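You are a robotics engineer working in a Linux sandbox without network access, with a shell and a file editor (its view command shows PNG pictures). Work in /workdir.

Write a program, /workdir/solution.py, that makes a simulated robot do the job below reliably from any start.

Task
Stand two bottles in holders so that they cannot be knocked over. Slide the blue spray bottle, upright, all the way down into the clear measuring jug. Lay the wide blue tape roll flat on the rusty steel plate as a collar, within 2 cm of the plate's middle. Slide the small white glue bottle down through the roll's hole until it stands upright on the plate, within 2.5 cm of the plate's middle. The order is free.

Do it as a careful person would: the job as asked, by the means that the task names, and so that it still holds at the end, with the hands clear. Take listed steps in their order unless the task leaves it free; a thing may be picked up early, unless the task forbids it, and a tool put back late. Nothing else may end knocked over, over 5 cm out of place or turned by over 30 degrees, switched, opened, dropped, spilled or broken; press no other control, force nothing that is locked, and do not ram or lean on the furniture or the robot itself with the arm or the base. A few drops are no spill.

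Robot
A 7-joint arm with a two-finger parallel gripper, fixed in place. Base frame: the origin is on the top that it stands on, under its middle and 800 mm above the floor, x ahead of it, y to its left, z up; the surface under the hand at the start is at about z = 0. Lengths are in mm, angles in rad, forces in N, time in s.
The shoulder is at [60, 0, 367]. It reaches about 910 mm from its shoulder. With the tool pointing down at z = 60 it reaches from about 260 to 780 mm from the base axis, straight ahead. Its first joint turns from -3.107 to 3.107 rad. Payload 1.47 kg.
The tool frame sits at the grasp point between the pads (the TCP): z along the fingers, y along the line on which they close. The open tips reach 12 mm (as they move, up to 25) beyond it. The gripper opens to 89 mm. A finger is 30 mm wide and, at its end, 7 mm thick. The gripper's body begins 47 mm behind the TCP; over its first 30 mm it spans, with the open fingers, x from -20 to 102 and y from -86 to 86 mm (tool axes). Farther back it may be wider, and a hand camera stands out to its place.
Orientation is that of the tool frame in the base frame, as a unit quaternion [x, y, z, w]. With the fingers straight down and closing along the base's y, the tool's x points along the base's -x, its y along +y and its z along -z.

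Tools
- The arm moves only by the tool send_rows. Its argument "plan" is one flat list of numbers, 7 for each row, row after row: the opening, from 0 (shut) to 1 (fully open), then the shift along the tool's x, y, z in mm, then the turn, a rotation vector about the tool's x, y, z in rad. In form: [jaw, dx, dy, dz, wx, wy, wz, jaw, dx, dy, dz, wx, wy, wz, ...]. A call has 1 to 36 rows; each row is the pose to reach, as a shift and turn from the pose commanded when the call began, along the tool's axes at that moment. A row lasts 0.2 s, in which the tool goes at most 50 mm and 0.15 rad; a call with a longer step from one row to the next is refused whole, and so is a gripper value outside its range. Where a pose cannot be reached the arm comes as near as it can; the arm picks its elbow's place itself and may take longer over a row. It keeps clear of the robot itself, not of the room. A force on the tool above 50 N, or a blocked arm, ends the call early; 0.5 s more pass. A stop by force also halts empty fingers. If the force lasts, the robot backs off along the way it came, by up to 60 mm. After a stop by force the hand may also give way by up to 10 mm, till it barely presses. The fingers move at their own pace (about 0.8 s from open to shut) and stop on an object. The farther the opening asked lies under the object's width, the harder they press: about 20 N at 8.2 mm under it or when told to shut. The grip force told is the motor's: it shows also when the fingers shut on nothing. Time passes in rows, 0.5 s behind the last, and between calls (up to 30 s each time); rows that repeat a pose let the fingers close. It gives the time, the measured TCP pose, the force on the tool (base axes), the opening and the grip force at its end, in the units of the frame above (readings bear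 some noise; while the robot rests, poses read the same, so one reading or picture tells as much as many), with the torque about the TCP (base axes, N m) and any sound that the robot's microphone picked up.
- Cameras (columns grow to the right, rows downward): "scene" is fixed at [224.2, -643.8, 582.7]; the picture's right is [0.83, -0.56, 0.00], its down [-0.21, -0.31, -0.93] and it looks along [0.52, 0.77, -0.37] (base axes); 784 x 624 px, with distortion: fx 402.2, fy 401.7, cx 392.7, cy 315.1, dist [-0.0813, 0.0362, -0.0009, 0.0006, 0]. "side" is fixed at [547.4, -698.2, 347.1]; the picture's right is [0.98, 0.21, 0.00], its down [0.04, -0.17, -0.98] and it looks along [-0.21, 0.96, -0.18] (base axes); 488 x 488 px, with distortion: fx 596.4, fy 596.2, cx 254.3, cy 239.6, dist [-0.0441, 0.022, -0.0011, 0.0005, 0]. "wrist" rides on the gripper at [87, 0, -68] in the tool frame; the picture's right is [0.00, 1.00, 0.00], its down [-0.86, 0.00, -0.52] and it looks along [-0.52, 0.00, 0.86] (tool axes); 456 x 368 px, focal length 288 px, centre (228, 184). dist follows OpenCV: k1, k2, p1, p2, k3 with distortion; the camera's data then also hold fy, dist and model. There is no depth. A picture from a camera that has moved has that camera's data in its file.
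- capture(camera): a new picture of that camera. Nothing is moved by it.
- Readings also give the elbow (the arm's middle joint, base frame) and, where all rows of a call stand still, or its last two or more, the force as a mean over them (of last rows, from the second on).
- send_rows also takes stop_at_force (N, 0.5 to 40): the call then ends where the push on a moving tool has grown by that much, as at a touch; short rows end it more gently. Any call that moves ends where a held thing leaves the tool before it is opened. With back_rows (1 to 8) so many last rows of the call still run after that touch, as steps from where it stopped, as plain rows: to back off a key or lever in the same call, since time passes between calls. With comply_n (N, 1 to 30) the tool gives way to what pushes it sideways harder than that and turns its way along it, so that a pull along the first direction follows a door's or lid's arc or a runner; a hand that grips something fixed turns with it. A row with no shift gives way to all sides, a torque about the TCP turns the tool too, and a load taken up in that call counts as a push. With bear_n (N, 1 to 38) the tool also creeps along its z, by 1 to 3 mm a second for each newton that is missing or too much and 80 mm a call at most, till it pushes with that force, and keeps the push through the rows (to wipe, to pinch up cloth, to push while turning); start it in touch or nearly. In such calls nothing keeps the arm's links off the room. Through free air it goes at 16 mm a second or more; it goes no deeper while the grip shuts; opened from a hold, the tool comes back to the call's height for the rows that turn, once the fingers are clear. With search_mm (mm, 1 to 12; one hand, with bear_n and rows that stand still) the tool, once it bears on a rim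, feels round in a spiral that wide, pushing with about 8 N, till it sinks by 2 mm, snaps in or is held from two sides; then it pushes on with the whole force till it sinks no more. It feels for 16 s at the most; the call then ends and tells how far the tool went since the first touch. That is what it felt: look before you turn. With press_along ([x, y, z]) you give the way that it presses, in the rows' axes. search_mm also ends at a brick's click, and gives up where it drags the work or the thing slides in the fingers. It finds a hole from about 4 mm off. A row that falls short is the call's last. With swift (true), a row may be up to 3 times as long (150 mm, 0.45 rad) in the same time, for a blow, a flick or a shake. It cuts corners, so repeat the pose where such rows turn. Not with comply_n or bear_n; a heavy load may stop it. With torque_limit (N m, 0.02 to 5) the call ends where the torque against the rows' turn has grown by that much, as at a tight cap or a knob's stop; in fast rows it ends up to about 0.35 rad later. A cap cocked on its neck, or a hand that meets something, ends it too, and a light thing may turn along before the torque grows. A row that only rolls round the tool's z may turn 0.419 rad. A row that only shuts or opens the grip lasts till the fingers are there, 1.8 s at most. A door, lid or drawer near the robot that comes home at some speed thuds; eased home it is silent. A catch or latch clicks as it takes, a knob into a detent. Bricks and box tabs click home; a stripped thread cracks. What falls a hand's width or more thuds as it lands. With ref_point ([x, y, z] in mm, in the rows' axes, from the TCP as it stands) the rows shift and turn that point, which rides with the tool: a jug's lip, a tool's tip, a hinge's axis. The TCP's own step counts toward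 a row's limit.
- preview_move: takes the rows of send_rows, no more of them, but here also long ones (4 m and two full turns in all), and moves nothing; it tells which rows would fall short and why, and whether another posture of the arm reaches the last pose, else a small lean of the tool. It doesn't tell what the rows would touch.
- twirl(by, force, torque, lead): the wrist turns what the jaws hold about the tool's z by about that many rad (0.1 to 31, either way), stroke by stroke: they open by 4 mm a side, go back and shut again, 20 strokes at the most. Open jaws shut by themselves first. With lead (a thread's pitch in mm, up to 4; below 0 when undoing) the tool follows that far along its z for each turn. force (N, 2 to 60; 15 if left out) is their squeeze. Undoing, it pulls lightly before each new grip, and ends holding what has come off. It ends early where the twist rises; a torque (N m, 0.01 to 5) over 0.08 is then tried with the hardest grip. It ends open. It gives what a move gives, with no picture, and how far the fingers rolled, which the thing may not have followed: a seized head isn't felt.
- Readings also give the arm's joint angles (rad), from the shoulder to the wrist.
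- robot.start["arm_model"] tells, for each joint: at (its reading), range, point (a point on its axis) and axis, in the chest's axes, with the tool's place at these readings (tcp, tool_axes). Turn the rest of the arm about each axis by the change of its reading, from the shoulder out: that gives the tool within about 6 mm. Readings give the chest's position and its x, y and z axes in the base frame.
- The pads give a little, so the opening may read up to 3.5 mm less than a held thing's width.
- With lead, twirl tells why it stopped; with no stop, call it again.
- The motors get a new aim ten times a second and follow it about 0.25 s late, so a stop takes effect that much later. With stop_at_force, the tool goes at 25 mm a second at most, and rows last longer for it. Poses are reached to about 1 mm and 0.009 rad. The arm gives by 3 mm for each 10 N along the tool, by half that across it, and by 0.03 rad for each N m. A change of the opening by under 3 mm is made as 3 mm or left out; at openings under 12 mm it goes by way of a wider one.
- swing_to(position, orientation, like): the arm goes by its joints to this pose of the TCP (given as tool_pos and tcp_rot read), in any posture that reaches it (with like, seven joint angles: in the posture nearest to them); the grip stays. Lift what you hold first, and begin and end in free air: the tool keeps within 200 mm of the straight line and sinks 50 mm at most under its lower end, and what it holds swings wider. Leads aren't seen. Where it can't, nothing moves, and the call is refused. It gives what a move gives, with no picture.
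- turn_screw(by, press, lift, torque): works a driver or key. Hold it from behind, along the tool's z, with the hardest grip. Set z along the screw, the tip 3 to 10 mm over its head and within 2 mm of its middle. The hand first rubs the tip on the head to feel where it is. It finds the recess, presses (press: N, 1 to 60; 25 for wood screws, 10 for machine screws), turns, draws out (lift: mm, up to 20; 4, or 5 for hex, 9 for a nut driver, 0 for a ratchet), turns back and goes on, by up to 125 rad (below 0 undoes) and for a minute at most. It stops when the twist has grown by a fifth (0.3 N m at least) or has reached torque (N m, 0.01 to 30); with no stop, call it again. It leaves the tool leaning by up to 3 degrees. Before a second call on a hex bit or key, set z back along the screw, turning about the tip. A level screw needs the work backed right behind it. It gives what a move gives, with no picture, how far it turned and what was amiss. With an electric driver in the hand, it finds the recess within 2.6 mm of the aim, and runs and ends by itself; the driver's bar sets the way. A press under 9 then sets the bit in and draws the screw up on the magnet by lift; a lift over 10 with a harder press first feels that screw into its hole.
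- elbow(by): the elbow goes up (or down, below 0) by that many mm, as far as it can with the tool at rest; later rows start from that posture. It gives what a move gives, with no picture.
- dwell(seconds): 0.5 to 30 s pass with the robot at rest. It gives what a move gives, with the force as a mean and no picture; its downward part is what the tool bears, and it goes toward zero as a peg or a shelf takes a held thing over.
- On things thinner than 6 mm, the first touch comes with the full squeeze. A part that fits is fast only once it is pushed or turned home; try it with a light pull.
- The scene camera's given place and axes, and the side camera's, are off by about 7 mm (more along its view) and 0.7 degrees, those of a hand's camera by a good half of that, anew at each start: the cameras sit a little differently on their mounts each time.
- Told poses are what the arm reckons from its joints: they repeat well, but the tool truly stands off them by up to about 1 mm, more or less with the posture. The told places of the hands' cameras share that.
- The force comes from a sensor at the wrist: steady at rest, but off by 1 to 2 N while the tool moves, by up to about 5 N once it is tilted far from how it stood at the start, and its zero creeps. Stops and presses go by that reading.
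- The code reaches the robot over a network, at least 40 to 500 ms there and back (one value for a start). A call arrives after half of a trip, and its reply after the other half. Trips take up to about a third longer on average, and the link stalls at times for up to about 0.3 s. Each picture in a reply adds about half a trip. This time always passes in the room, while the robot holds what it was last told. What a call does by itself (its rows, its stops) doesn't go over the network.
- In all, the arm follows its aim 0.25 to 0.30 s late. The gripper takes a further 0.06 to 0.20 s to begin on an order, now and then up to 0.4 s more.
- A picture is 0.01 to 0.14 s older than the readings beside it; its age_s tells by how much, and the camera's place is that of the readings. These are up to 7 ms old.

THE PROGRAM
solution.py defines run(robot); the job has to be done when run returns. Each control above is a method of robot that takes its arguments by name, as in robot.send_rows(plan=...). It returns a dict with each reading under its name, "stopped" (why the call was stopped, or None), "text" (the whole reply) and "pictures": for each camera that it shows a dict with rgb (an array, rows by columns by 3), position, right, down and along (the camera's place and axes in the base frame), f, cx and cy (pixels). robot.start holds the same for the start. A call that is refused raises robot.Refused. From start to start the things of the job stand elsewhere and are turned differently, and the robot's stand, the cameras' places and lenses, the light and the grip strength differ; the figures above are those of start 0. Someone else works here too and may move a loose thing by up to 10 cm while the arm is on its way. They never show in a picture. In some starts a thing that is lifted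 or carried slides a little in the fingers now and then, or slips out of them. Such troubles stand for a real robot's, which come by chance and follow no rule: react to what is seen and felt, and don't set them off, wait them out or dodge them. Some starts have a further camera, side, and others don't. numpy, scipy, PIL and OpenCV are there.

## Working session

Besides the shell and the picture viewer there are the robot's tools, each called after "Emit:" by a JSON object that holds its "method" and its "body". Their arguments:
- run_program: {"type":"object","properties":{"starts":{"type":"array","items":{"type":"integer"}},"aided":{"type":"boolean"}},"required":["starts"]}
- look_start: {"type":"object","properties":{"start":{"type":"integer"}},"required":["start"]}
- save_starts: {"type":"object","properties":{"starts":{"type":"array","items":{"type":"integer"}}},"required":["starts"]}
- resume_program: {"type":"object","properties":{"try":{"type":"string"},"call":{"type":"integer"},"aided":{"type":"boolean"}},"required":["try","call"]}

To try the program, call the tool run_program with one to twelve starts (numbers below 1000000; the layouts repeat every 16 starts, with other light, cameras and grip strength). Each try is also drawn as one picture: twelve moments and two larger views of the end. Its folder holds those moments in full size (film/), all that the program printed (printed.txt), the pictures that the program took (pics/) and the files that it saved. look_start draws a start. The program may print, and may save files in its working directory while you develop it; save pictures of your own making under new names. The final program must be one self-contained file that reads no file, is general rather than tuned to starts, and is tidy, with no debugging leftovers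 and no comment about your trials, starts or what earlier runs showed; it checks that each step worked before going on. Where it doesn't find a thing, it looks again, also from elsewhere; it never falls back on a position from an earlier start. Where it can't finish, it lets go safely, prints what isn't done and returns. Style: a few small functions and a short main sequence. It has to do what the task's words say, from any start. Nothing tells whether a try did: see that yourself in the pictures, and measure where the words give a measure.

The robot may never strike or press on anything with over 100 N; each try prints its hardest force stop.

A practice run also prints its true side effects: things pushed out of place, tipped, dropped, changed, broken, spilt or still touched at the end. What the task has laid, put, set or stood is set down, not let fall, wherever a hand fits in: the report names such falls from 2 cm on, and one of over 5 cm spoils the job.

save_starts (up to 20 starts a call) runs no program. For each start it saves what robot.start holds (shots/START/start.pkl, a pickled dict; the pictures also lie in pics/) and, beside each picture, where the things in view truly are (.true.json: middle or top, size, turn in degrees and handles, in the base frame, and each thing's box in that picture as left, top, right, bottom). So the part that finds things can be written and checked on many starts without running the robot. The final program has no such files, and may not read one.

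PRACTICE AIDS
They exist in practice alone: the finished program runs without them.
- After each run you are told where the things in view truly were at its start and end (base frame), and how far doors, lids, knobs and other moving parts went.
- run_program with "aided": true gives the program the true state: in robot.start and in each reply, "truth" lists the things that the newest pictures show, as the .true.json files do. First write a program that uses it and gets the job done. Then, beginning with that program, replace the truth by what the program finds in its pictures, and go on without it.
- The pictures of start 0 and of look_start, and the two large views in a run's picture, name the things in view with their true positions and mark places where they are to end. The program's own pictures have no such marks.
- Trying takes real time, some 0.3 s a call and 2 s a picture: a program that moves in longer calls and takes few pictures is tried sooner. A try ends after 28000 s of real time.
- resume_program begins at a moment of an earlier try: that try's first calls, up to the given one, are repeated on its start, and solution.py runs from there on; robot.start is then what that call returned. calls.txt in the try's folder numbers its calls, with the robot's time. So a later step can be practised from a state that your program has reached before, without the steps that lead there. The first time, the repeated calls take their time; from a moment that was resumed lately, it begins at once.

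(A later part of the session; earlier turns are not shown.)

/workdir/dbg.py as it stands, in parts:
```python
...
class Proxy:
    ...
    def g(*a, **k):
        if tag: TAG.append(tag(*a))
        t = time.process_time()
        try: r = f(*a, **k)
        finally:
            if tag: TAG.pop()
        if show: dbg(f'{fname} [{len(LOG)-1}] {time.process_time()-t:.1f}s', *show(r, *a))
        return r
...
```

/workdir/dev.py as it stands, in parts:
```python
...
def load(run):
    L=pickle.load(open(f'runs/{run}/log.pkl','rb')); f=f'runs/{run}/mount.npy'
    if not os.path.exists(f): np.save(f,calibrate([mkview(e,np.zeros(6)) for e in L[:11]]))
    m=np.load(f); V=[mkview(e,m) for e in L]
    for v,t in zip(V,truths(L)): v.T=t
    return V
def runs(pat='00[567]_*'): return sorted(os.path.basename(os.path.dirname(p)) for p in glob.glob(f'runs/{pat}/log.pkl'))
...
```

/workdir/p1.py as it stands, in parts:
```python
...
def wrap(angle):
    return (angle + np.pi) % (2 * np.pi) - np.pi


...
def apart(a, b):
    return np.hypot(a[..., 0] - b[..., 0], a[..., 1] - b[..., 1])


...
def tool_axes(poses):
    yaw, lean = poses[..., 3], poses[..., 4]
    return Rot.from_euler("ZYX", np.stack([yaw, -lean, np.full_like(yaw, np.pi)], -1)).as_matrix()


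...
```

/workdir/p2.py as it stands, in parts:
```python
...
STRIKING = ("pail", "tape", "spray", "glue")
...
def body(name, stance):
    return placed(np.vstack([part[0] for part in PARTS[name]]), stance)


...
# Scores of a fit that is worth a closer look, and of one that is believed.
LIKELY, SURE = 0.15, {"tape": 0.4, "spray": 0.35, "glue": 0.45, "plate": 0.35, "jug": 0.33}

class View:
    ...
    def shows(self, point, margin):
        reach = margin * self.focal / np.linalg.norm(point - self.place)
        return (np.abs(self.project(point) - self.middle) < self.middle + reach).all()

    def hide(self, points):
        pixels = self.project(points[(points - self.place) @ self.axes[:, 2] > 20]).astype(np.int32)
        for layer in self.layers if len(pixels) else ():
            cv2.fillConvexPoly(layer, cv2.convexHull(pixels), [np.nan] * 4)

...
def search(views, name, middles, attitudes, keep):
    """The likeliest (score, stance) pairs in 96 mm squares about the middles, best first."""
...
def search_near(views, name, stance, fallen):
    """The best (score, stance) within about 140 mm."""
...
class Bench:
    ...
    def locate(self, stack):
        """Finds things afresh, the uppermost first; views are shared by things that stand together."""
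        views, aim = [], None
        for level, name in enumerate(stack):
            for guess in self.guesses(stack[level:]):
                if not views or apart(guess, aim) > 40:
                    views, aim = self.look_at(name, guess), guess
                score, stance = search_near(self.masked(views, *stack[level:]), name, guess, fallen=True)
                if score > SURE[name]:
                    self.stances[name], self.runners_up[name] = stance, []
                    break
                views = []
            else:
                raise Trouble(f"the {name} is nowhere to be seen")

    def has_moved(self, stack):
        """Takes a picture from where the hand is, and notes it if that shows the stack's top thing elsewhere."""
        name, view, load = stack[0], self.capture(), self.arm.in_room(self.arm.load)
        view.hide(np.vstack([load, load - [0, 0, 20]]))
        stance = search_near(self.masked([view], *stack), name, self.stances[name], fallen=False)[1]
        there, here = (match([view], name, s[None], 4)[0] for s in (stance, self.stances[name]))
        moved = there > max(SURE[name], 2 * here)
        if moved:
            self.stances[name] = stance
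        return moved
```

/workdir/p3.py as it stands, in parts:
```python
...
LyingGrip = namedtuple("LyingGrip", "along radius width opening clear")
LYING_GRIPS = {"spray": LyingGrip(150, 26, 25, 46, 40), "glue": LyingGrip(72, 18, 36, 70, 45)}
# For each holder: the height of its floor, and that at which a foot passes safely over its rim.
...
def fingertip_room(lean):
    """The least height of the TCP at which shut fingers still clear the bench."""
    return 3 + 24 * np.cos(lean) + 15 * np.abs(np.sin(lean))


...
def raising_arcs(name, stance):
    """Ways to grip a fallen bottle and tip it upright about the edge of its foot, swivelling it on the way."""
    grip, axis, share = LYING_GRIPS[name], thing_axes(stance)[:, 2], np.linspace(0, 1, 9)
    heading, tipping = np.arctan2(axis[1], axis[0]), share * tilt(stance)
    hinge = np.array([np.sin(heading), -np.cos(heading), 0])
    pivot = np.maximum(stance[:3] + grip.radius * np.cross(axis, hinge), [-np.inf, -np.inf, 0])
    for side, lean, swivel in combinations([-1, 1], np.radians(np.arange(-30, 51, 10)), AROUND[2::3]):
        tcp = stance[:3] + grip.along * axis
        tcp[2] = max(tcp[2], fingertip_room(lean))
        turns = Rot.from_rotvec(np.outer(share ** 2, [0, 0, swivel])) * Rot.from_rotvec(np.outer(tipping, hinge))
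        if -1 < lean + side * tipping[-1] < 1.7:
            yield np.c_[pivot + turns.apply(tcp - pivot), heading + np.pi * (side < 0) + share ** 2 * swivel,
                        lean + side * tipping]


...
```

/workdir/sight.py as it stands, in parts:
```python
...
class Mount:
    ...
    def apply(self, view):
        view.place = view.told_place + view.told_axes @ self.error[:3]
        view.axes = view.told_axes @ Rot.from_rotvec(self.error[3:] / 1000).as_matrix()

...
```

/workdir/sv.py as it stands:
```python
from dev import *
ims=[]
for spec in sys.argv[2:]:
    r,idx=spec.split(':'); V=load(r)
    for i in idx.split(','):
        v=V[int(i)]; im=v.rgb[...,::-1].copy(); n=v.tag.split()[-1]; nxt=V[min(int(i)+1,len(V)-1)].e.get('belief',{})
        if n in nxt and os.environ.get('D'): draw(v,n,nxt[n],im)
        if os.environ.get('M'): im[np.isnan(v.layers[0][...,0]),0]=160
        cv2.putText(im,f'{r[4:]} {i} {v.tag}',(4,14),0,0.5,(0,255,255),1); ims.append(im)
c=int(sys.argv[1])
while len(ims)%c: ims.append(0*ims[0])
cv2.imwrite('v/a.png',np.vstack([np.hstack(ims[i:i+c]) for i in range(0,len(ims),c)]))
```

```bash
cd /workdir; grep -B4 "left the tool" runs/011_start[01]/dbg.txt -h | cut -c1-150 | grep -v "has_moved"; echo; grep "^search_near.*glue\|^has_moved.*glue" runs/011_start0/dbg.txt | cut -c1-110 | sed -n 5,16p; echo; grep -A3 "^has_moved.*spray" runs/011_start4/dbg.txt | cut -c1-130 | sed -n 14,24p; grep -h "^stand_up" runs/011*/dbg.txt | cut -c1-200
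```

```text
      send_rows t=129.5 [321.1, 195.7, 215.2] q=[ 0.6 -0.3  0.   2.7  0.   0.7  0.2] F=[0.0, 0.3, 0.3] w=24.0  
      send_rows t=131.3 [321.9, 195.2, 264.4] q=[ 0.6 -0.4  0.   2.6  0.   0.9  0.2] F=[0.1, 0.2, -5.2] w=24.0  
route [16] 0.1s [400.13 177.34 265.12   0.47   0.  ] zmax 265.0
      send_rows t=133.0 [400.5, 177.9, 265.3] q=[ 0.5 -0.2 -0.1  2.4 -0.   0.9  0. ] F=[0.0, 0.1, 0.1] w=0.0 stopped in row 4: the held thing left the
--
      send_rows t=521.4 [433.7, 352.7, 48.0] q=[ 0.9  0.9 -0.1  1.6 -0.3  1.1  2.7] F=[0.4, -1.3, -2.7] w=35.6  
      send_rows t=522.9 [436.1, 343.1, 60.4] q=[ 0.8  0.7 -0.   1.8 -0.2  0.8  2.6] F=[0.3, -0.7, -2.1] w=35.6  
      send_rows t=524.2 [435.9, 331.4, 71.2] q=[ 0.7  0.6  0.   2.  -0.2  0.6  2.5] F=[0.1, -0.4, -1.5] w=35.6  
      send_rows t=525.8 [435.4, 316.3, 76.7] q=[ 0.5  0.5  0.2  2.2 -0.   0.4  2.2] F=[-0.1, -0.6, -0.3] w=35.6  
      send_rows t=526.6 [434.5, 314.0, 76.7] q=[0.5 0.5 0.2 2.2 0.  0.3 2.2] F=[0.0, -0.2, 0.0] w=0.0 stopped in row 1: the held thing left the tool; 
--
      send_rows t=585.3 [434.6, 324.1, 61.5] q=[ 0.8  0.7 -0.   1.9 -0.3  0.8  2.6] F=[0.2, -0.7, -2.2] w=35.6  
      send_rows t=586.6 [435.7, 310.9, 71.0] q=[ 0.7  0.6  0.   2.1 -0.2  0.6  2.4] F=[0.2, -0.4, -1.4] w=35.6  
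      send_rows t=588.1 [435.4, 296.3, 78.9] q=[0.4 0.5 0.2 2.3 0.  0.3 2.2] F=[-0.1, -0.1, -1.1] w=35.6  
      send_rows t=589.4 [435.4, 280.4, 82.6] q=[0.1 0.5 0.5 2.4 0.2 0.2 1.9] F=[-0.4, -0.3, 0.3] w=30.8  
      send_rows t=590.3 [434.3, 280.7, 81.5] q=[0.  0.5 0.5 2.4 0.2 0.2 1.8] F=[-0.5, -0.1, 0.5] w=0.0 stopped in row 1: the held thing left the tool;

has_moved [43] 0.1s glue False [-1.8  0.1  0. ]
search_near [45] 0.8s glue 0.74 [470.16 411.17  15.89   5.39   1.61   0.  ] err [-39.8  47.2  22.9]
search_near [48] 0.0s glue 0.62 [466.35 416.46  16.05   5.39   1.65   0.  ] err [-43.7  52.5  23. ]
has_moved [48] 0.1s glue False [-39.8  47.2  22.9]
search_near [49] 0.0s glue 0.6 [466.77 415.64  16.85   5.39   1.6    0.  ] err [-43.2  51.6  23.9]
has_moved [49] 0.1s glue True [-43.2  51.6  23.9]
search_near [51] 0.8s glue 0.73 [469.17 412.84  16.69   5.39   1.6    0.  ] err [-40.8  48.8  23.7]
search_near [54] 0.1s glue 0.61 [466.74 415.94  16.65   5.4    1.65   0.  ] err [-43.3  51.9  23.6]
has_moved [54] 0.1s glue False [-40.8  48.8  23.7]
search_near [55] 0.1s glue 0.62 [466.48 416.03  16.99   5.4    1.61   0.  ] err [-43.5  52.   24. ]
has_moved [55] 0.1s glue True [-43.5  52.   24. ]
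search_near [57] 0.7s glue 0.73 [469.26 412.38  17.1    5.39   1.61   0.  ] err [-40.7  48.4  24.1]

      send_rows t=195.0 [172.5, 354.7, 31.2] q=[ 1.5  0.7 -0.1  2.1 -0.5  1.   2.8] F=[0.0, -2.3, 0.7] w=60.0  
      send_rows t=196.7 [171.9, 355.3, 121.8] q=[ 1.5  0.5 -0.   2.1 -0.5  1.2  2.7] F=[-0.2, -1.2, 0.4] w=60.4  
--
has_moved [27] 0.2s spray False [ 63.8 -91.1  44.6]
      send_rows t=234.5 [173.6, 357.9, 31.9] q=[ 1.5  0.6 -0.   2.2 -0.5  0.8 -0.3] F=[-0.4, -1.2, 0.3] w=46.0  
search_near [28] 0.2s spray 0.23 [258.52 236.73  28.37   3.75   0.     1.65] err [ 62.  -90.6  44.4]
has_moved [28] 0.2s spray False [ 63.8 -91.1  44.6]
      send_rows t=236.7 [173.9, 358.1, 32.1] q=[ 1.4  0.6 -0.   2.2 -0.5  0.8 -0.3] F=[-0.5, -0.5, 0.4] w=38.0  
      send_rows t=238.5 [174.0, 357.9, 32.0] q=[ 1.4  0.6 -0.   2.2 -0.5  0.8 -0.3] F=[-0.2, -1.1, 0.2] w=59.6  
      send_rows t=240.2 [173.0, 356.9, 121.9] q=[ 1.4  0.4  0.   2.2 -0.4  1.  -0.4] F=[-0.1, -0.9, 0.2] w=59.6  
--
stand_up [22] 0.5s ('spray', 'jug') [ 386.87 -110.11   30.68   -1.65   -0.35] [402.09  75.57 157.2   -1.65   1.3 ] [399.92  54.89   2.    -0.14   0.  ]
stand_up [70] 0.3s ('glue', 'tape', 'plate') [429.02 313.75  31.03   4.69   0.7 ] [427.05 209.88  71.87   4.69  -0.88] [427.  224.    0.   -0.8   0. ]
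stand_up [22] 0.5s ('spray', 'jug') [406.65 333.87  27.     1.92   0.  ] [433.4  161.61 148.98   0.87   1.65] [456.7  182.93   0.     2.48   0.  ]
stand_up [53] 0.3s ('glue', 'tape', 'plate') [401.7  390.93  30.68  -1.68  -0.35] [380.64 485.09  70.61  -0.63   1.3 ] [395.   474.     0.     1.69   0.  ]
```

```bash
cd /workdir && export OMP_NUM_THREADS=1 OPENBLAS_NUM_THREADS=1 && grep "^search_near.*glue" runs/011_start1/dbg.txt | cut -c1-100 | sed -n 4,16p; D=1 python sv.py 4 011_start4:23,24,27,28 011_start1:53,57,58,59; grep -A14 "^has_moved \[58\]" runs/011_start1/dbg.txt | cut -c1-130
```

```text
search_near [54] 0.8s glue 0.7 [434.7  288.56  14.7    1.56   1.58   0.  ] err [ -1.3 -62.4  20.7]
search_near [57] 0.1s glue 0.62 [435.48 285.35  11.77   1.56   1.59   0.  ] err [ -0.5 -65.7  17.8]
search_near [58] 0.1s glue 0.61 [434.97 287.33  17.1    1.56   1.6    0.  ] err [ -1.  -63.7  23.1]
search_near [60] 0.8s glue 0.71 [434.54 269.12  18.89   1.56   1.62   0.  ] err [ -1.5 -61.9  24.9]
search_near [63] 0.1s glue 0.63 [435.37 266.53  14.86   1.56   1.63   0.  ] err [ -0.6 -64.5  20.9]
search_near [64] 0.1s glue 0.6 [434.67 267.5   18.2    1.55   1.63   0.  ] err [ -1.3 -63.5  24.2]
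search_near [66] 0.8s glue 0.71 [427.65 241.77  15.37   1.55   1.58   0.  ] err [ -2.3 -62.2  22.4]
search_near [69] 0.1s glue 0.62 [428.   238.86  12.1    1.55   1.57   0.  ] err [ -2.  -65.1  19.1]
search_near [70] 0.0s glue 0.62 [427.57 239.85  15.98   1.54   1.61   0.  ] err [ -2.4 -64.2  23. ]
search_near [72] 0.8s glue 0.71 [426.6  223.04   0.01   0.     0.     0.  ] err [-0.4 -1.   0. ]
search_near [75] 0.0s glue 0.52 [427.72 221.81   0.01   0.     0.     0.  ] err [ 0.7 -2.2  0. ]
search_near [76] 0.0s glue 0.24 [406.9  239.01   1.48   0.     0.     0.  ] err [-20.1  15.    1.5]
search_near [80] 0.8s glue 0.74 [594.04 441.17   5.29   0.     0.     0.  ] err [-1.   0.2 -6.7]
has_moved [58] 0.1s glue False [ -1.3 -62.4  20.7]
      send_rows t=520.0 [436.0, 360.9, 31.3] q=[ 1.   1.1 -0.1  1.3 -0.3  1.4  2.7] F=[0.8, -1.4, -1.6] w=35.6  
      send_rows t=521.4 [433.7, 352.7, 48.0] q=[ 0.9  0.9 -0.1  1.6 -0.3  1.1  2.7] F=[0.4, -1.3, -2.7] w=35.6  
      send_rows t=522.9 [436.1, 343.1, 60.4] q=[ 0.8  0.7 -0.   1.8 -0.2  0.8  2.6] F=[0.3, -0.7, -2.1] w=35.6  
      send_rows t=524.2 [435.9, 331.4, 71.2] q=[ 0.7  0.6  0.   2.  -0.2  0.6  2.5] F=[0.1, -0.4, -1.5] w=35.6  
      send_rows t=525.8 [435.4, 316.3, 76.7] q=[ 0.5  0.5  0.2  2.2 -0.   0.4  2.2] F=[-0.1, -0.6, -0.3] w=35.6  
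      send_rows t=526.6 [434.5, 314.0, 76.7] q=[0.5 0.5 0.2 2.2 0.  0.3 2.2] F=[0.0, -0.2, 0.0] w=0.0 stopped in row 1: the held t
      send_rows t=529.0 [434.4, 314.3, 76.8] q=[0.5 0.5 0.2 2.2 0.  0.3 2.2] F=[-0.2, -0.4, -0.3] w=75.2  
      send_rows t=530.9 [434.3, 314.1, 166.7] q=[0.4 0.3 0.2 2.2 0.1 0.6 2.2] F=[-0.2, -0.5, 0.0] w=75.2  
      send_rows t=532.8 [434.8, 314.2, 166.4] q=[0.4 0.3 0.2 2.2 0.1 0.6 2.2] F=[-0.3, -0.3, -0.1] w=88.7  
route [58] 0.1s [430.28 361.64 284.96   0.24   0.42] zmax 285.0
      swing_to t=535.0 [432.6, 344.8, 242.9] q=[ 0.8  0.2 -0.   2.1 -0.3  0.8  1.4] F=[-0.2, -0.5, 0.2] w=88.7  
      swing_to t=536.7 [430.6, 362.1, 285.3] q=[ 0.8  0.   0.   2.3 -0.4  0.5  0.9] F=[-0.1, -0.3, 1.3] w=88.7  
route [59] 0.1s [412.98 386.25 283.07   2.34   0.28] zmax 285.0
      swing_to t=539.4 [427.3, 367.2, 284.4] q=[ 0.8 -0.   0.   2.3 -0.1  0.4  0.2] F=[-0.6, -0.1, 1.0] w=88.7  
```

View /workdir/v/a.png

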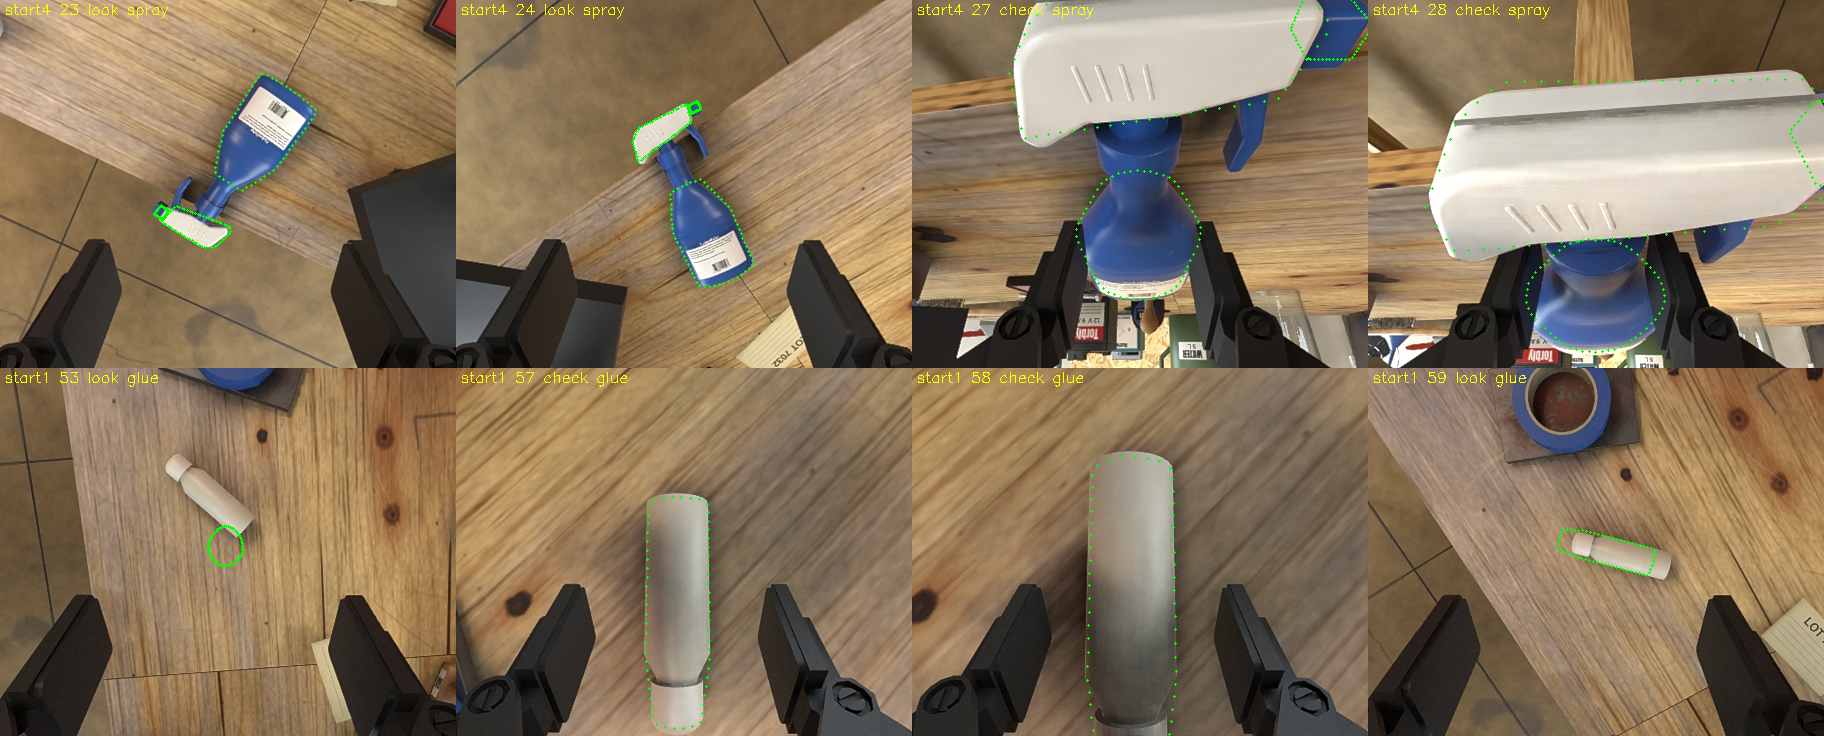

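```bash
cd /workdir && python - <<'EOF'
def sub(f,a,b):
    s=open(f).read(); assert s.count(a)==1,(f,a,s.count(a)); open(f,'w').write(s.replace(a,b))
sub('p3.py','''        tcp = stance[:3] + grip.along * axis
        tcp[2] = max(tcp[2], fingertip_room(lean))
''','''        start = np.r_[stance[:3] + grip.along * axis, heading + np.pi * (side < 0), lean]
        tcp = start[:3] - tool_axes(start)[:, 2] * max(0, fingertip_room(lean) - start[2]) / np.cos(lean)
''')
sub('p3.py','''            yield np.c_[pivot + turns.apply(tcp - pivot), heading + np.pi * (side < 0) + share ** 2 * swivel,
                        lean + side * tipping]''','''            yield np.c_[pivot + turns.apply(tcp - pivot), start[3] + share ** 2 * swivel, lean + side * tipping]''')
sub('p3.py','LyingGrip(150, 26, 25, 46, 40), "glue": LyingGrip(72, 18, 36, 70, 45)','LyingGrip(153, 26, 28, 46, 40), "glue": LyingGrip(66, 18, 36, 70, 45)')
sub('p2.py','moved = there > max(SURE[name], 2 * here)','moved = there > max(SURE[name], 2 * here) and apart(stance, self.stances[name]) > 10')
EOF
sleep 200; cat loop.out; ls tr*; cat ev6.txt | grep -v '^\[' | awk 'NR%3!=0' | cut -c1-230; cat tr6.txt | awk 'NR%4!=3' | cut -c1-260
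```

```text
tr3.txt
tr4.txt
tr5.txt
tr6.txt
train.py
plate 0.187 0.093
   s +[.38 .45] -[.25] s~ +[.24 .43] -[.26] l +[.48 .52] -[.31] l~ +[.36 .5 ] -[.33] c +[.36 .5 ] -[.25] c~ +[.24 .46] -[.29] o +[.42 .51] -[.26] o~ +[.26 .48] -[.36] b +[.44 .52] -[.28] b~ +[.32 .45] -[.33]
jug 0.14 0.108
   s +[.34 .44] -[.17] s~ +[.18 .42] -[.21] l +[.42 .53] -[.19] l~ +[.3  .42] -[.28] c +[.43 .51] -[.17] c~ +[.22 .35] -[.21] o +[.44 .53] -[.23] o~ +[.09 .49] -[.25] b +[.42 .47] -[.32] b~ +[.23 .29] -[.38]
glue 0.128 0.1
   s +[.5  .54] -[.31] s~ +[.49 .6 ] -[.33] l +[.53 .64] -[.33] l~ +[.43 .69] -[.5] o +[.42 .63] -[.38] o~ +[.29 .61] -[.52] b +[.52 .65] -[.31] b~ +[.49 .67] -[.43]
spray 0.102 0.083
   s +[.39 .49] -[.16] s~ +[.28 .43] -[.18] l +[.47 .53] -[.22] l~ +[.34 .49] -[.27] o +[.3 .5] -[.24] o~ +[.27 .47] -[.35] b +[.47 .51] -[.36] b~ +[.22 .53] -[.33]
plate 0.133 0.118
[[-3.5, 2.9, -8.3, 0.0, -2.9, 8.2, -2.5, -0.0, -1.4], [-0.3, -2.5, 5.8, 0.3, -1.3, -0.7, 0.4, -0.1, -7.5]]
   s +[.34 .44] -[.28] s~ +[.27 .42] -[.26] l +[.43 .5 ] -[.31] l~ +[.28 .53] -[.34] c +[.32 .45] -[.2] c~ +[.22 .46] -[.23] o +[.39 .5 ] -[.36] o~ +[.33 .52] -[.33] b +[.44 .49] -[.36] b~ +[.3  .49] -[.36]
jug 0.117 0.114
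[[-5.8, 6.9, -6.6, -0.9, 1.4, 3.9, 1.5, -0.2, -1.6], [2.0, 5.6, 1.1, 0.3, -1.0, 1.0, -1.4, 2.1, -6.1], [-0.6, 1.4, -0.1, -0.7, -1.6, 13.1, -12.9, 3.0, -0.6]]
   s +[.34 .44] -[.18] s~ +[.18 .43] -[.23] l +[.41 .52] -[.24] l~ +[.27 .48] -[.28] c +[.4  .49] -[.14] c~ +[.13 .44] -[.26] o +[.38 .51] -[.22] o~ +[.1 .5] -[.24] b +[.41 .52] -[.2] b~ +[.21 .41] -[.22]
glue 0.115 0.113
[[2.5, 1.8, 0.1, -0.0, 1.2, 0.2, 4.0, 0.7, -1.4]]
   s +[.5  .54] -[.32] s~ +[.43 .61] -[.35] l +[.51 .62] -[.4] l~ +[.22 .67] -[.51] o +[.41 .62] -[.36] o~ +[.02 .64] -[.5] b +[.51 .65] -[.32] b~ +[.08 .67] -[.47]
spray 0.087 0.086
[[-0.1, 4.2, 1.1, 0.1, 0.6, 2.9, 3.7, 0.1, -2.2], [3.6, 2.2, 0.5, 0.1, -0.1, 0.9, 2.7, 0.1, -0.0], [-0.4, 2.1, -1.3, 0.1, -0.3, 1.2, 1.2, -0.1, -1.5]]
   s +[.38 .47] -[.16] s~ +[.27 .42] -[.17] l +[.45 .51] -[.21] l~ +[.23 .49] -[.28] o +[.3  .49] -[.27] o~ +[.11 .45] -[.36] b +[.43 .52] -[.36] b~ +[.23 .49] -[.3]
```

```bash
cd /workdir && python - <<'EOF'
import json,re
W=json.load(open('w6.json')); s=open('p2.py').read()
for n,ws in W.items():
    a=s.index(f'    "{n}": [(' ); 
    for w in ws:
        m=re.compile(r'\[(-?[\d.]+, ){8}-?[\d.]+\]').search(s,a); t='['+', '.join(f'{x+0:g}' for x in w)+']'; s=s[:m.start()]+t+s[m.end():]; a=m.start()+len(t)
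s=s.replace('-0,','0,').replace('-0]','0]')
s=s.replace('''                if score > SURE[name]:
''','''                covered = level and apart(stance, self.stances[stack[level - 1]]) < 70
                if score > SURE[name] * (0.7 if covered else 1):
''').replace('"glue": 0.45, "plate": 0.35, "jug": 0.33','"glue": 0.43, "plate": 0.37, "jug": 0.32')
open('p2.py','w').write(s)
EOF
sed -n 8,24p p2.py
cat > c9.py <<'EOF'
from dev import *
from multiprocessing import Pool
def work(r):
    V=load(r); R=[]; i=11
    while i+1<len(V):
        if V[i].tag.startswith('look') and V[i+1].tag==V[i].tag:
            n=V[i].tag.split()[1]; T=V[i].T; g=V[i:i+2]
            if T[n+'_tilt']<5 and g[0].shows(T[n][:3],-50):
                for o in STRIKING:
                    if o!=n and o in T and not(n=='glue' and o=='tape'): [v.hide(body(o,T[o])) for v in g]
                s,st=search_near(g,n,T[n]+[20,-15,0,0,0,0],False); R.append((n,s,apart(st,T[n]),st[2]-T[n][2],abs(wrap(st[3]-T[n][3])) if n=='spray' else 0,r,i))
            i+=2
        else: i+=1
    return R
R=sum(Pool(2).map(work,runs('0*'),1),[])
for n in ('spray','jug','tape','plate','glue'):
    d=[e for e in R if e[0]==n]; A=np.array([e[1:5] for e in d]); print(n,len(d),'score',np.percentile(A[:,0],[0,5,50]),'err',np.percentile(A[:,1],[50,95,100]),'z',np.percentile(A[:,2],[0,50,100]),'yaw',A[:,3].max().round(3),d[A[:,0].argmin()][5:],d[A[:,1].argmax()][5:])
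EOF
export OMP_NUM_THREADS=1 OPENBLAS_NUM_THREADS=1; time python c9.py
```

```text
PARTS = {
    "pail": [(rings((128, 0), (148, 361)), 6, [0, 0, 2, 0, 0, 0, 0, 0, 0])],
    "tape": [(rings((56, 0), (56, 25)), 0, [0, 2.5, 0, 0, 0, 0, 0, 0, 0]),
             (rings((41.5, 25)), 0, [0, -2.5, 0, 0, 0, 0, 0, 0, 0])],
    "spray": [(rings((41, 0), (41, 83), (22, 130)) * [1, 0.65, 1], 0, [-0.1, 4.2, 1.1, 0.1, 0.6, 2.9, 3.7, 0.1, -2.2]),
              (HEAD, 0, [3.6, 2.2, 0.5, 0.1, -0.1, 0.9, 2.7, 0.1, 0]),
              (combinations([-57, -45], [-7.5, 7.5], [212, 221]), 0, [-0.4, 2.1, -1.3, 0.1, -0.3, 1.2, 1.2, -0.1, -1.5])],
    "glue": [(rings((18, 1), (18, 87), (13.5, 120)), 0, [2.5, 1.8, 0.1, 0, 1.2, 0.2, 4, 0.7, -1.4])],
    "plate": [(combinations([-85, 85], [-55, 55], [0, 12]), 0, [-3.5, 2.9, -8.3, 0, -2.9, 8.2, -2.5, 0, -1.4]),
              (rings((50, 12)) * [1, 0.64, 1], 12, [-0.3, -2.5, 5.8, 0.3, -1.3, -0.7, 0.4, -0.1, -7.5])],
    "jug": [(rings((51, 0), (60, 145)), 0, [-5.8, 6.9, -6.6, -0.9, 1.4, 3.9, 1.5, -0.2, -1.6]),
            (rings((49, 4)), 0, [2, 5.6, 1.1, 0.3, -1, 1, -1.4, 2.1, -6.1]),
            (rings((58.5, 145)), 0, [-0.6, 1.4, -0.1, -0.7, -1.6, 13.1, -12.9, 3, -0.6])],
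}
# These are masked where others are sought, which they might hide or be taken for.
STRIKING = ("pail", "tape", "spray", "glue")
# The room that each takes: radius at the foot, at the top, height.multiprocessing.pool.RemoteTraceback: 
"""
Traceback (most recent call last):
  File "/workdir/c9.py", line 4, in work
    V=load(r); R=[]; i=11
  File "/workdir/dev.py", line 26, in load
    if not os.path.exists(f): np.save(f,calibrate([mkview(e,np.zeros(6)) for e in L[:11]]))
                                                   ~~~~~~^^^^^^^^^^^^^^^
  File "/workdir/dev.py", line 23, in mkview
    a=Arm.__new__(Arm); a.reply=e['state']; a.load=e.get('load',np.zeros((0,3))); v=View(e['pic'],a,mount); ld=a.in_room(a.load); e['tag'].startswith('held') or v.hide(np.vstack([ld,ld-[0,0,20]])); v.e=e; v.tag=e['tag']; v.rgb=e['pic']['rgb']; return v
                                ~^^^^^^^^^
TypeError: tuple indices must be integers or slices, not str
"""

The above exception was the direct cause of the following exception:

Traceback (most recent call last):
  File "/workdir/c9.py", line 15, in <module>
    R=sum(Pool(2).map(work,runs('0*'),1),[])
          ~~~~~~~~~~~^^^^^^^^^^^^^^^^^^^
TypeError: tuple indices must be integers or slices, not str

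real	0m55.683s
user	1m40.092s
sys	0m8.187s
```

```bash
cd /workdir && mv runs/003_start0/log.pkl runs/003_start0/oldlog.pkl 2>/dev/null; mv runs/004_start0/log.pkl runs/004_start0/oldlog.pkl 2>/dev/null; export OMP_NUM_THREADS=1 OPENBLAS_NUM_THREADS=1; time python c9.py; cat p1.py p2.py p3.py dbg.py > solution.py
```

```text
spray 62 score [0.46 0.46 0.52] err [0.96 2.24 3.11] z [-3.67  0.04  2.16] yaw 0.019 ('008_start8', 11) ('007_start12', 13)
jug 96 score [0.41 0.43 0.53] err [1.02 1.88 2.52] z [0. 0. 0.] yaw 0.0 ('008_start6', 19) ('007_start10', 11)
tape 98 score [0.71 0.73 0.78] err [1.32 2.06 2.47] z [-1.36  0.51  2.42] yaw 0.0 ('011_start7', 40) ('007_start15', 17)
plate 54 score [0.35 0.41 0.5 ] err [1.46 2.9  4.01] z [0. 0. 0.] yaw 0.0 ('006_start7', 40) ('006_start7', 20)
glue 49 score [0.5  0.52 0.62] err [1.05 2.03 2.29] z [-7.61  0.02  0.31] yaw 0.0 ('007_start10', 19) ('011_start7', 62)
real	0m47.577s
user	1m25.657s
sys	0m7.505s
```

Emit:
{"method": "run_program", "body": {"starts": [24,19,38,27,41,42,44,45], "aided": true}}

```text
start 24: the program ran to its end; ended at 319 s after 197 calls; force stops 0; side effects: none; picture: runs/012_start24/film.png
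truly, at the start (base frame, mm): spray bottle middle [406.0, 484.0, 112.0], turned -64.0 degrees; measuring jug middle [236.0, 241.0, 73.0], turned 60.0 degrees; masking tape middle [466.0, 179.0, 13.0], turned -15.0 degrees; steel plate middle [734.0, 115.0, 6.0], turned 125.0 degrees; glue bottle middle [412.0, 352.0, 62.0], turned 169.0 degrees; lot card middle [39.0, 392.0, 1.0], turned 152.0 degrees; rubber stamp middle [-71.0, 325.0, 39.0], turned 113.0 degrees; spray bottle trigger middle [393.0, 512.0, 180.0], turned to -0.0 degrees (shut 0.0, open 20.0); ink pad middle [-113.0, 481.0, 8.0], turned 135.0 degrees; tape measure middle [-177.0, 248.0, 33.0], turned 155.0 degrees; bolt middle [-187.0, 392.0, 9.0], turned 140.0 degrees; motorcycle battery middle [-276.0, 361.0, 61.0], turned 135.0 degrees
truly, at the end (base frame, mm): spray bottle middle [226.0, 239.0, 116.0], turned -67.0 degrees; measuring jug middle [236.0, 241.0, 73.0], turned 61.0 degrees; masking tape middle [734.0, 116.0, 25.0], turned 55.0 degrees; steel plate middle [734.0, 115.0, 6.0], turned 125.0 degrees; glue bottle middle [734.0, 115.0, 74.0], turned 174.0 degrees; spray bottle trigger middle [214.0, 267.0, 184.0], turned to -0.0 degrees (shut 0.0, open 20.0); pail handle middle [524.0, 2.0, 223.0], turned to -0.0 degrees (shut 0.0, open 237.0); lot card middle [39.0, 392.0, 1.0], turned 152.0 degrees
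truly, parts that move: spray bottle trigger turns from 0 (shut) to 20 (open) degrees: -0 at the start, -0 to -0 on the way, -0 at the end; pail handle turns from 0 (shut) to 237 (open) degrees: -0 at the start, -0 to -0 on the way, -0 at the end; front green latch turns from 0 (shut) to 180 (open) degrees: -0 at the start, -0 to -0 on the way, -0 at the end
tape: it has been moved
Done.

start 19: the program ran to its end; ended at 383 s after 247 calls; force stops 0; side effects: none; picture: runs/012_start19/film.png
truly, at the start (base frame, mm): spray bottle middle [272.0, 137.0, 112.0], turned -72.0 degrees; measuring jug middle [434.0, 91.0, 73.0], turned -139.0 degrees; masking tape middle [799.0, 188.0, 13.0], turned 166.0 degrees; steel plate middle [474.0, 356.0, 6.0], turned -144.0 degrees; glue bottle middle [385.0, 422.0, 62.0], turned 40.0 degrees; rubber stamp middle [382.0, -141.0, 39.0], turned -157.0 degrees; tape measure middle [459.0, -247.0, 33.0], turned -115.0 degrees; spray bottle trigger middle [262.0, 166.0, 180.0], turned to -0.0 degrees (shut 0.0, open 20.0); lot card middle [315.0, -32.0, 1.0], turned -118.0 degrees; bolt middle [315.0, -258.0, 9.0], turned -130.0 degrees; motorcycle battery middle [347.0, -346.0, 61.0], turned -135.0 degrees; ink pad middle [226.0, -184.0, 8.0], turned -135.0 degrees; yellow charging connector middle [543.0, -345.0, 17.0], turned -135.0 degrees; bolt middle [230.0, -329.0, 9.0], turned -165.0 degrees
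truly, at the end (base frame, mm): spray bottle middle [451.0, 104.0, 116.0], turned -155.0 degrees; measuring jug middle [434.0, 91.0, 73.0], turned -139.0 degrees; masking tape middle [474.0, 355.0, 25.0], turned 146.0 degrees; steel plate middle [474.0, 356.0, 6.0], turned -144.0 degrees; glue bottle middle [474.0, 357.0, 74.0], turned 88.0 degrees; spray bottle trigger middle [479.0, 117.0, 184.0], turned to -0.0 degrees (shut 0.0, open 20.0); rubber stamp middle [382.0, -141.0, 39.0], turned -157.0 degrees; lot card middle [315.0, -32.0, 1.0], turned -118.0 degrees; tape measure middle [459.0, -247.0, 33.0], turned -115.0 degrees
truly, parts that move: spray bottle trigger turns from 0 (shut) to 20 (open) degrees: -0 at the start, -0 to -0 on the way, -0 at the end; pail handle turns from 0 (shut) to 237 (open) degrees: -0 at the start, -0 to -0 on the way, -0 at the end; front green latch turns from 0 (shut) to 180 (open) degrees: -0 at the start, -0 to -0 on the way, -0 at the end
spray: it slipped out of the fingers
tape: it slipped out of the fingers
tape: it slipped out of the fingers
Done.

start 38: the program ran to its end; ended at 333 s after 214 calls; force stops 0; side effects: none; picture: runs/012_start38/film.png
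truly, at the start (base frame, mm): spray bottle middle [496.0, 352.0, 112.0], turned 71.0 degrees; measuring jug middle [235.0, 152.0, 73.0], turned -133.0 degrees; masking tape middle [249.0, -57.0, 13.0], turned 106.0 degrees; steel plate middle [539.0, 198.0, 6.0], turned -131.0 degrees; glue bottle middle [233.0, 333.0, 62.0], turned -156.0 degrees; lot card middle [39.0, 392.0, 1.0], turned 152.0 degrees; spray bottle trigger middle [486.0, 323.0, 180.0], turned to -0.0 degrees (shut 0.0, open 20.0); rubber stamp middle [-71.0, 325.0, 39.0], turned 113.0 degrees; ink pad middle [-113.0, 481.0, 8.0], turned 135.0 degrees; bolt middle [-187.0, 392.0, 9.0], turned 140.0 degrees; tape measure middle [-177.0, 248.0, 33.0], turned 155.0 degrees
truly, at the end (base frame, mm): spray bottle middle [239.0, 148.0, 116.0], turned 62.0 degrees; measuring jug middle [234.0, 151.0, 73.0], turned -133.0 degrees; masking tape middle [539.0, 198.0, 25.0], turned -175.0 degrees; steel plate middle [539.0, 198.0, 6.0], turned -131.0 degrees; glue bottle middle [536.0, 199.0, 74.0], turned 114.0 degrees; spray bottle trigger middle [224.0, 121.0, 184.0], turned to -0.0 degrees (shut 0.0, open 20.0); pail handle middle [524.0, 2.0, 223.0], turned to -0.0 degrees (shut 0.0, open 237.0); perforated steel strip middle [500.0, -149.0, 227.0], turned 133.0 degrees
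truly, parts that move: spray bottle trigger turns from 0 (shut) to 20 (open) degrees: -0 at the start, -0 to -0 on the way, -0 at the end; pail handle turns from 0 (shut) to 237 (open) degrees: -0 at the start, -0 to -0 on the way, -0 at the end; front green latch turns from 0 (shut) to 180 (open) degrees: -0 at the start, -0 to -0 on the way, -0 at the end
spray: it slipped out of the fingers
Done.

start 27: the program ran to its end; ended at 358 s after 176 calls; force stops 0; side effects: none; picture: runs/012_start27/film.png
truly, at the start (base frame, mm): spray bottle middle [209.0, 299.0, 112.0], turned 93.0 degrees; measuring jug middle [413.0, 114.0, 73.0], turned -5.0 degrees; masking tape middle [671.0, 180.0, 13.0], turned -133.0 degrees; steel plate middle [525.0, 656.0, 6.0], turned 40.0 degrees; glue bottle middle [414.0, 315.0, 62.0], turned 1.0 degrees; spray bottle trigger middle [211.0, 269.0, 180.0], turned to -0.0 degrees (shut 0.0, open 20.0); pail handle middle [634.0, 453.0, 223.0], turned to -0.0 degrees (shut 0.0, open 237.0)
truly, at the end (base frame, mm): spray bottle middle [389.0, 111.0, 116.0], turned 19.0 degrees; measuring jug middle [413.0, 114.0, 73.0], turned -5.0 degrees; masking tape middle [526.0, 655.0, 25.0], turned -11.0 degrees; steel plate middle [525.0, 656.0, 6.0], turned 40.0 degrees; glue bottle middle [525.0, 653.0, 74.0], turned 127.0 degrees; spray bottle trigger middle [360.0, 101.0, 184.0], turned to -0.0 degrees (shut 0.0, open 20.0); lot card middle [244.0, -32.0, 1.0], turned -118.0 degrees; rubber stamp middle [311.0, -141.0, 39.0], turned -157.0 degrees; pail handle middle [634.0, 453.0, 223.0], turned to -0.0 degrees (shut 0.0, open 237.0)
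truly, parts that move: spray bottle trigger turns from 0 (shut) to 20 (open) degrees: -0 at the start, -0 to -0 on the way, -0 at the end; pail handle turns from 0 (shut) to 237 (open) degrees: -0 at the start, -0 to -0 on the way, -0 at the end
Done.

start 41: the program ran to its end; ended at 291 s after 177 calls; force stops 0; side effects: none; picture: runs/012_start41/film.png
truly, at the start (base frame, mm): spray bottle middle [217.0, 179.0, 112.0], turned -73.0 degrees; measuring jug middle [636.0, 119.0, 73.0], turned 73.0 degrees; masking tape middle [706.0, 396.0, 13.0], turned 22.0 degrees; steel plate middle [539.0, 552.0, 6.0], turned 157.0 degrees; glue bottle middle [484.0, 327.0, 62.0], turned -53.0 degrees; spray bottle trigger middle [208.0, 209.0, 180.0], turned to -0.0 degrees (shut 0.0, open 20.0); rubber stamp middle [453.0, -71.0, 39.0], turned -157.0 degrees; lot card middle [385.0, 39.0, 1.0], turned -118.0 degrees; ink pad middle [297.0, -113.0, 8.0], turned -135.0 degrees; tape measure middle [530.0, -177.0, 33.0], turned -115.0 degrees; bolt middle [385.0, -187.0, 9.0], turned -130.0 degrees; motorcycle battery middle [417.0, -276.0, 61.0], turned -135.0 degrees
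truly, at the end (base frame, mm): spray bottle middle [635.0, 113.0, 116.0], turned -119.0 degrees; measuring jug middle [636.0, 119.0, 73.0], turned 73.0 degrees; masking tape middle [540.0, 552.0, 25.0], turned 1.0 degrees; steel plate middle [539.0, 552.0, 6.0], turned 157.0 degrees; glue bottle middle [539.0, 553.0, 74.0], turned 48.0 degrees; spray bottle trigger middle [650.0, 140.0, 184.0], turned to -0.0 degrees (shut 0.0, open 20.0); lot card middle [385.0, 39.0, 1.0], turned -118.0 degrees; rubber stamp middle [453.0, -71.0, 39.0], turned -157.0 degrees; pail handle middle [776.0, 524.0, 223.0], turned to -0.0 degrees (shut 0.0, open 237.0)
truly, parts that move: spray bottle trigger turns from 0 (shut) to 20 (open) degrees: -0 at the start, -0 to -0 on the way, -0 at the end; pail handle turns from 0 (shut) to 237 (open) degrees: -0 at the start, -0 to -0 on the way, -0 at the end
Done.

start 42: the program ran to its end; ended at 353 s after 228 calls; force stops 0; side effects: none; picture: runs/012_start42/film.png
truly, at the start (base frame, mm): spray bottle middle [271.0, 269.0, 112.0], turned -41.0 degrees; measuring jug middle [637.0, -20.0, 73.0], turned -46.0 degrees; masking tape middle [744.0, 252.0, 13.0], turned 55.0 degrees; steel plate middle [599.0, 475.0, 6.0], turned 29.0 degrees; glue bottle middle [496.0, 325.0, 62.0], turned 79.0 degrees; rubber stamp middle [453.0, -71.0, 39.0], turned -157.0 degrees; tape measure middle [530.0, -177.0, 33.0], turned -115.0 degrees; motorcycle battery middle [417.0, -276.0, 61.0], turned -135.0 degrees; bolt middle [385.0, -187.0, 9.0], turned -130.0 degrees; lot card middle [385.0, 39.0, 1.0], turned -118.0 degrees; ink pad middle [297.0, -113.0, 8.0], turned -135.0 degrees; bolt middle [301.0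, -258.0, 9.0], turned -165.0 degrees; yellow charging connector middle [614.0, -274.0, 17.0], turned -135.0 degrees; spray bottle trigger middle [248.0, 289.0, 180.0], turned to -0.0 degrees (shut 0.0, open 20.0)
truly, at the end (base frame, mm): spray bottle middle [634.0, -7.0, 116.0], turned -171.0 degrees; measuring jug middle [637.0, -20.0, 73.0], turned -46.0 degrees; masking tape middle [601.0, 473.0, 25.0], turned 23.0 degrees; steel plate middle [599.0, 475.0, 6.0], turned 29.0 degrees; glue bottle middle [603.0, 476.0, 74.0], turned -163.0 degrees; spray bottle trigger middle [665.0, -2.0, 184.0], turned to -0.0 degrees (shut 0.0, open 20.0); rubber stamp middle [453.0, -71.0, 39.0], turned -157.0 degrees; lot card middle [385.0, 39.0, 1.0], turned -118.0 degrees; tape measure middle [530.0, -177.0, 33.0], turned -115.0 degrees
truly, parts that move: spray bottle trigger turns from 0 (shut) to 20 (open) degrees: -0 at the start, -0 to -0 on the way, -0 at the end; pail handle turns from 0 (shut) to 237 (open) degrees: -0 at the start, -0 to -0 on the way, -0 at the end; front green latch turns from 0 (shut) to 180 (open) degrees: -0 at the start, -0 to -0 on the way, -0 at the end
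tape: it slipped out of the fingers
glue: it slipped out of the fingers
Done.

start 44: the program ran to its end; ended at 304 s after 189 calls; force stops 0; side effects: none; picture: runs/012_start44/film.png
truly, at the start (base frame, mm): spray bottle middle [439.0, 219.0, 112.0], turned 117.0 degrees; measuring jug middle [678.0, -20.0, 73.0], turned 64.0 degrees; masking tape middle [787.0, 219.0, 13.0], turned -25.0 degrees; steel plate middle [549.0, 472.0, 6.0], turned -49.0 degrees; glue bottle middle [380.0, 508.0, 62.0], turned -162.0 degrees; spray bottle trigger middle [452.0, 192.0, 180.0], turned to -0.0 degrees (shut 0.0, open 20.0); lot card middle [385.0, 39.0, 1.0], turned -118.0 degrees
truly, at the end (base frame, mm): spray bottle middle [679.0, -38.0, 116.0], turned 167.0 degrees; measuring jug middle [678.0, -20.0, 73.0], turned 64.0 degrees; masking tape middle [548.0, 471.0, 25.0], turned 38.0 degrees; steel plate middle [549.0, 472.0, 6.0], turned -49.0 degrees; glue bottle middle [549.0, 470.0, 74.0], turned -166.0 degrees; spray bottle trigger middle [709.0, -45.0, 184.0], turned to -0.0 degrees (shut 0.0, open 20.0); tape measure middle [530.0, -177.0, 33.0], turned -115.0 degrees; yellow charging connector middle [614.0, -274.0, 17.0], turned -135.0 degrees; rubber stamp middle [453.0, -71.0, 39.0], turned -157.0 degrees; steel parts dish middle [884.0, -205.0, 21.0], turned -135.0 degrees; motorcycle battery middle [417.0, -276.0, 61.0], turned -135.0 degrees
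truly, parts that move: spray bottle trigger turns from 0 (shut) to 20 (open) degrees: -0 at the start, -0 to -0 on the way, -0 at the end; pail handle turns from 0 (shut) to 237 (open) degrees: -0 at the start, -0 to -0 on the way, -0 at the end; front green latch turns from 0 (shut) to 180 (open) degrees: -0 at the start, -0 to -0 on the way, -0 at the end
tape: it slipped out of the fingers
Done.

start 45: the program ran to its end; ended at 381 s after 199 calls; force stops 0; side effects: none; picture: runs/012_start45/film.png
truly, at the start (base frame, mm): spray bottle middle [368.0, 348.0, 112.0], turned 3.0 degrees; measuring jug middle [563.0, 153.0, 73.0], turned 164.0 degrees; masking tape middle [689.0, 320.0, 13.0], turned -7.0 degrees; steel plate middle [520.0, 426.0, 6.0], turned -57.0 degrees; glue bottle middle [260.0, 454.0, 62.0], turned -15.0 degrees; rubber stamp middle [417.0, -35.0, 39.0], turned -157.0 degrees; lot card middle [350.0, 74.0, 1.0], turned -118.0 degrees; tape measure middle [495.0, -141.0, 33.0], turned -115.0 degrees; spray bottle trigger middle [337.0, 346.0, 180.0], turned to -0.0 degrees (shut 0.0, open 20.0); bolt middle [350.0, -152.0, 9.0], turned -130.0 degrees; ink pad middle [261.0, -78.0, 8.0], turned -135.0 degrees; motorcycle battery middle [382.0, -240.0, 61.0], turned -135.0 degrees; yellow charging connector middle [579.0, -239.0, 17.0], turned -135.0 degrees; bolt middle [265.0, -223.0, 9.0], turned -165.0 degrees
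truly, at the end (base frame, mm): spray bottle middle [572.0, 146.0, 116.0], turned 16.0 degrees; measuring jug middle [562.0, 153.0, 73.0], turned 164.0 degrees; masking tape middle [521.0, 426.0, 25.0], turned -8.0 degrees; steel plate middle [520.0, 426.0, 6.0], turned -57.0 degrees; glue bottle middle [521.0, 426.0, 74.0], turned -38.0 degrees; spray bottle trigger middle [542.0, 138.0, 184.0], turned to -0.0 degrees (shut 0.0, open 20.0); pail handle middle [740.0, 559.0, 223.0], turned to -0.0 degrees (shut 0.0, open 237.0); rubber stamp middle [417.0, -35.0, 39.0], turned -157.0 degrees; lot card middle [350.0, 74.0, 1.0], turned -118.0 degrees
truly, parts that move: spray bottle trigger turns from 0 (shut) to 20 (open) degrees: -0 at the start, -0 to -0 on the way, -0 at the end; pail handle turns from 0 (shut) to 237 (open) degrees: -0 at the start, -0 to -0 on the way, -0 at the end
spray: it slipped out of the fingers
spray: it slipped out of the fingers
Done.
```

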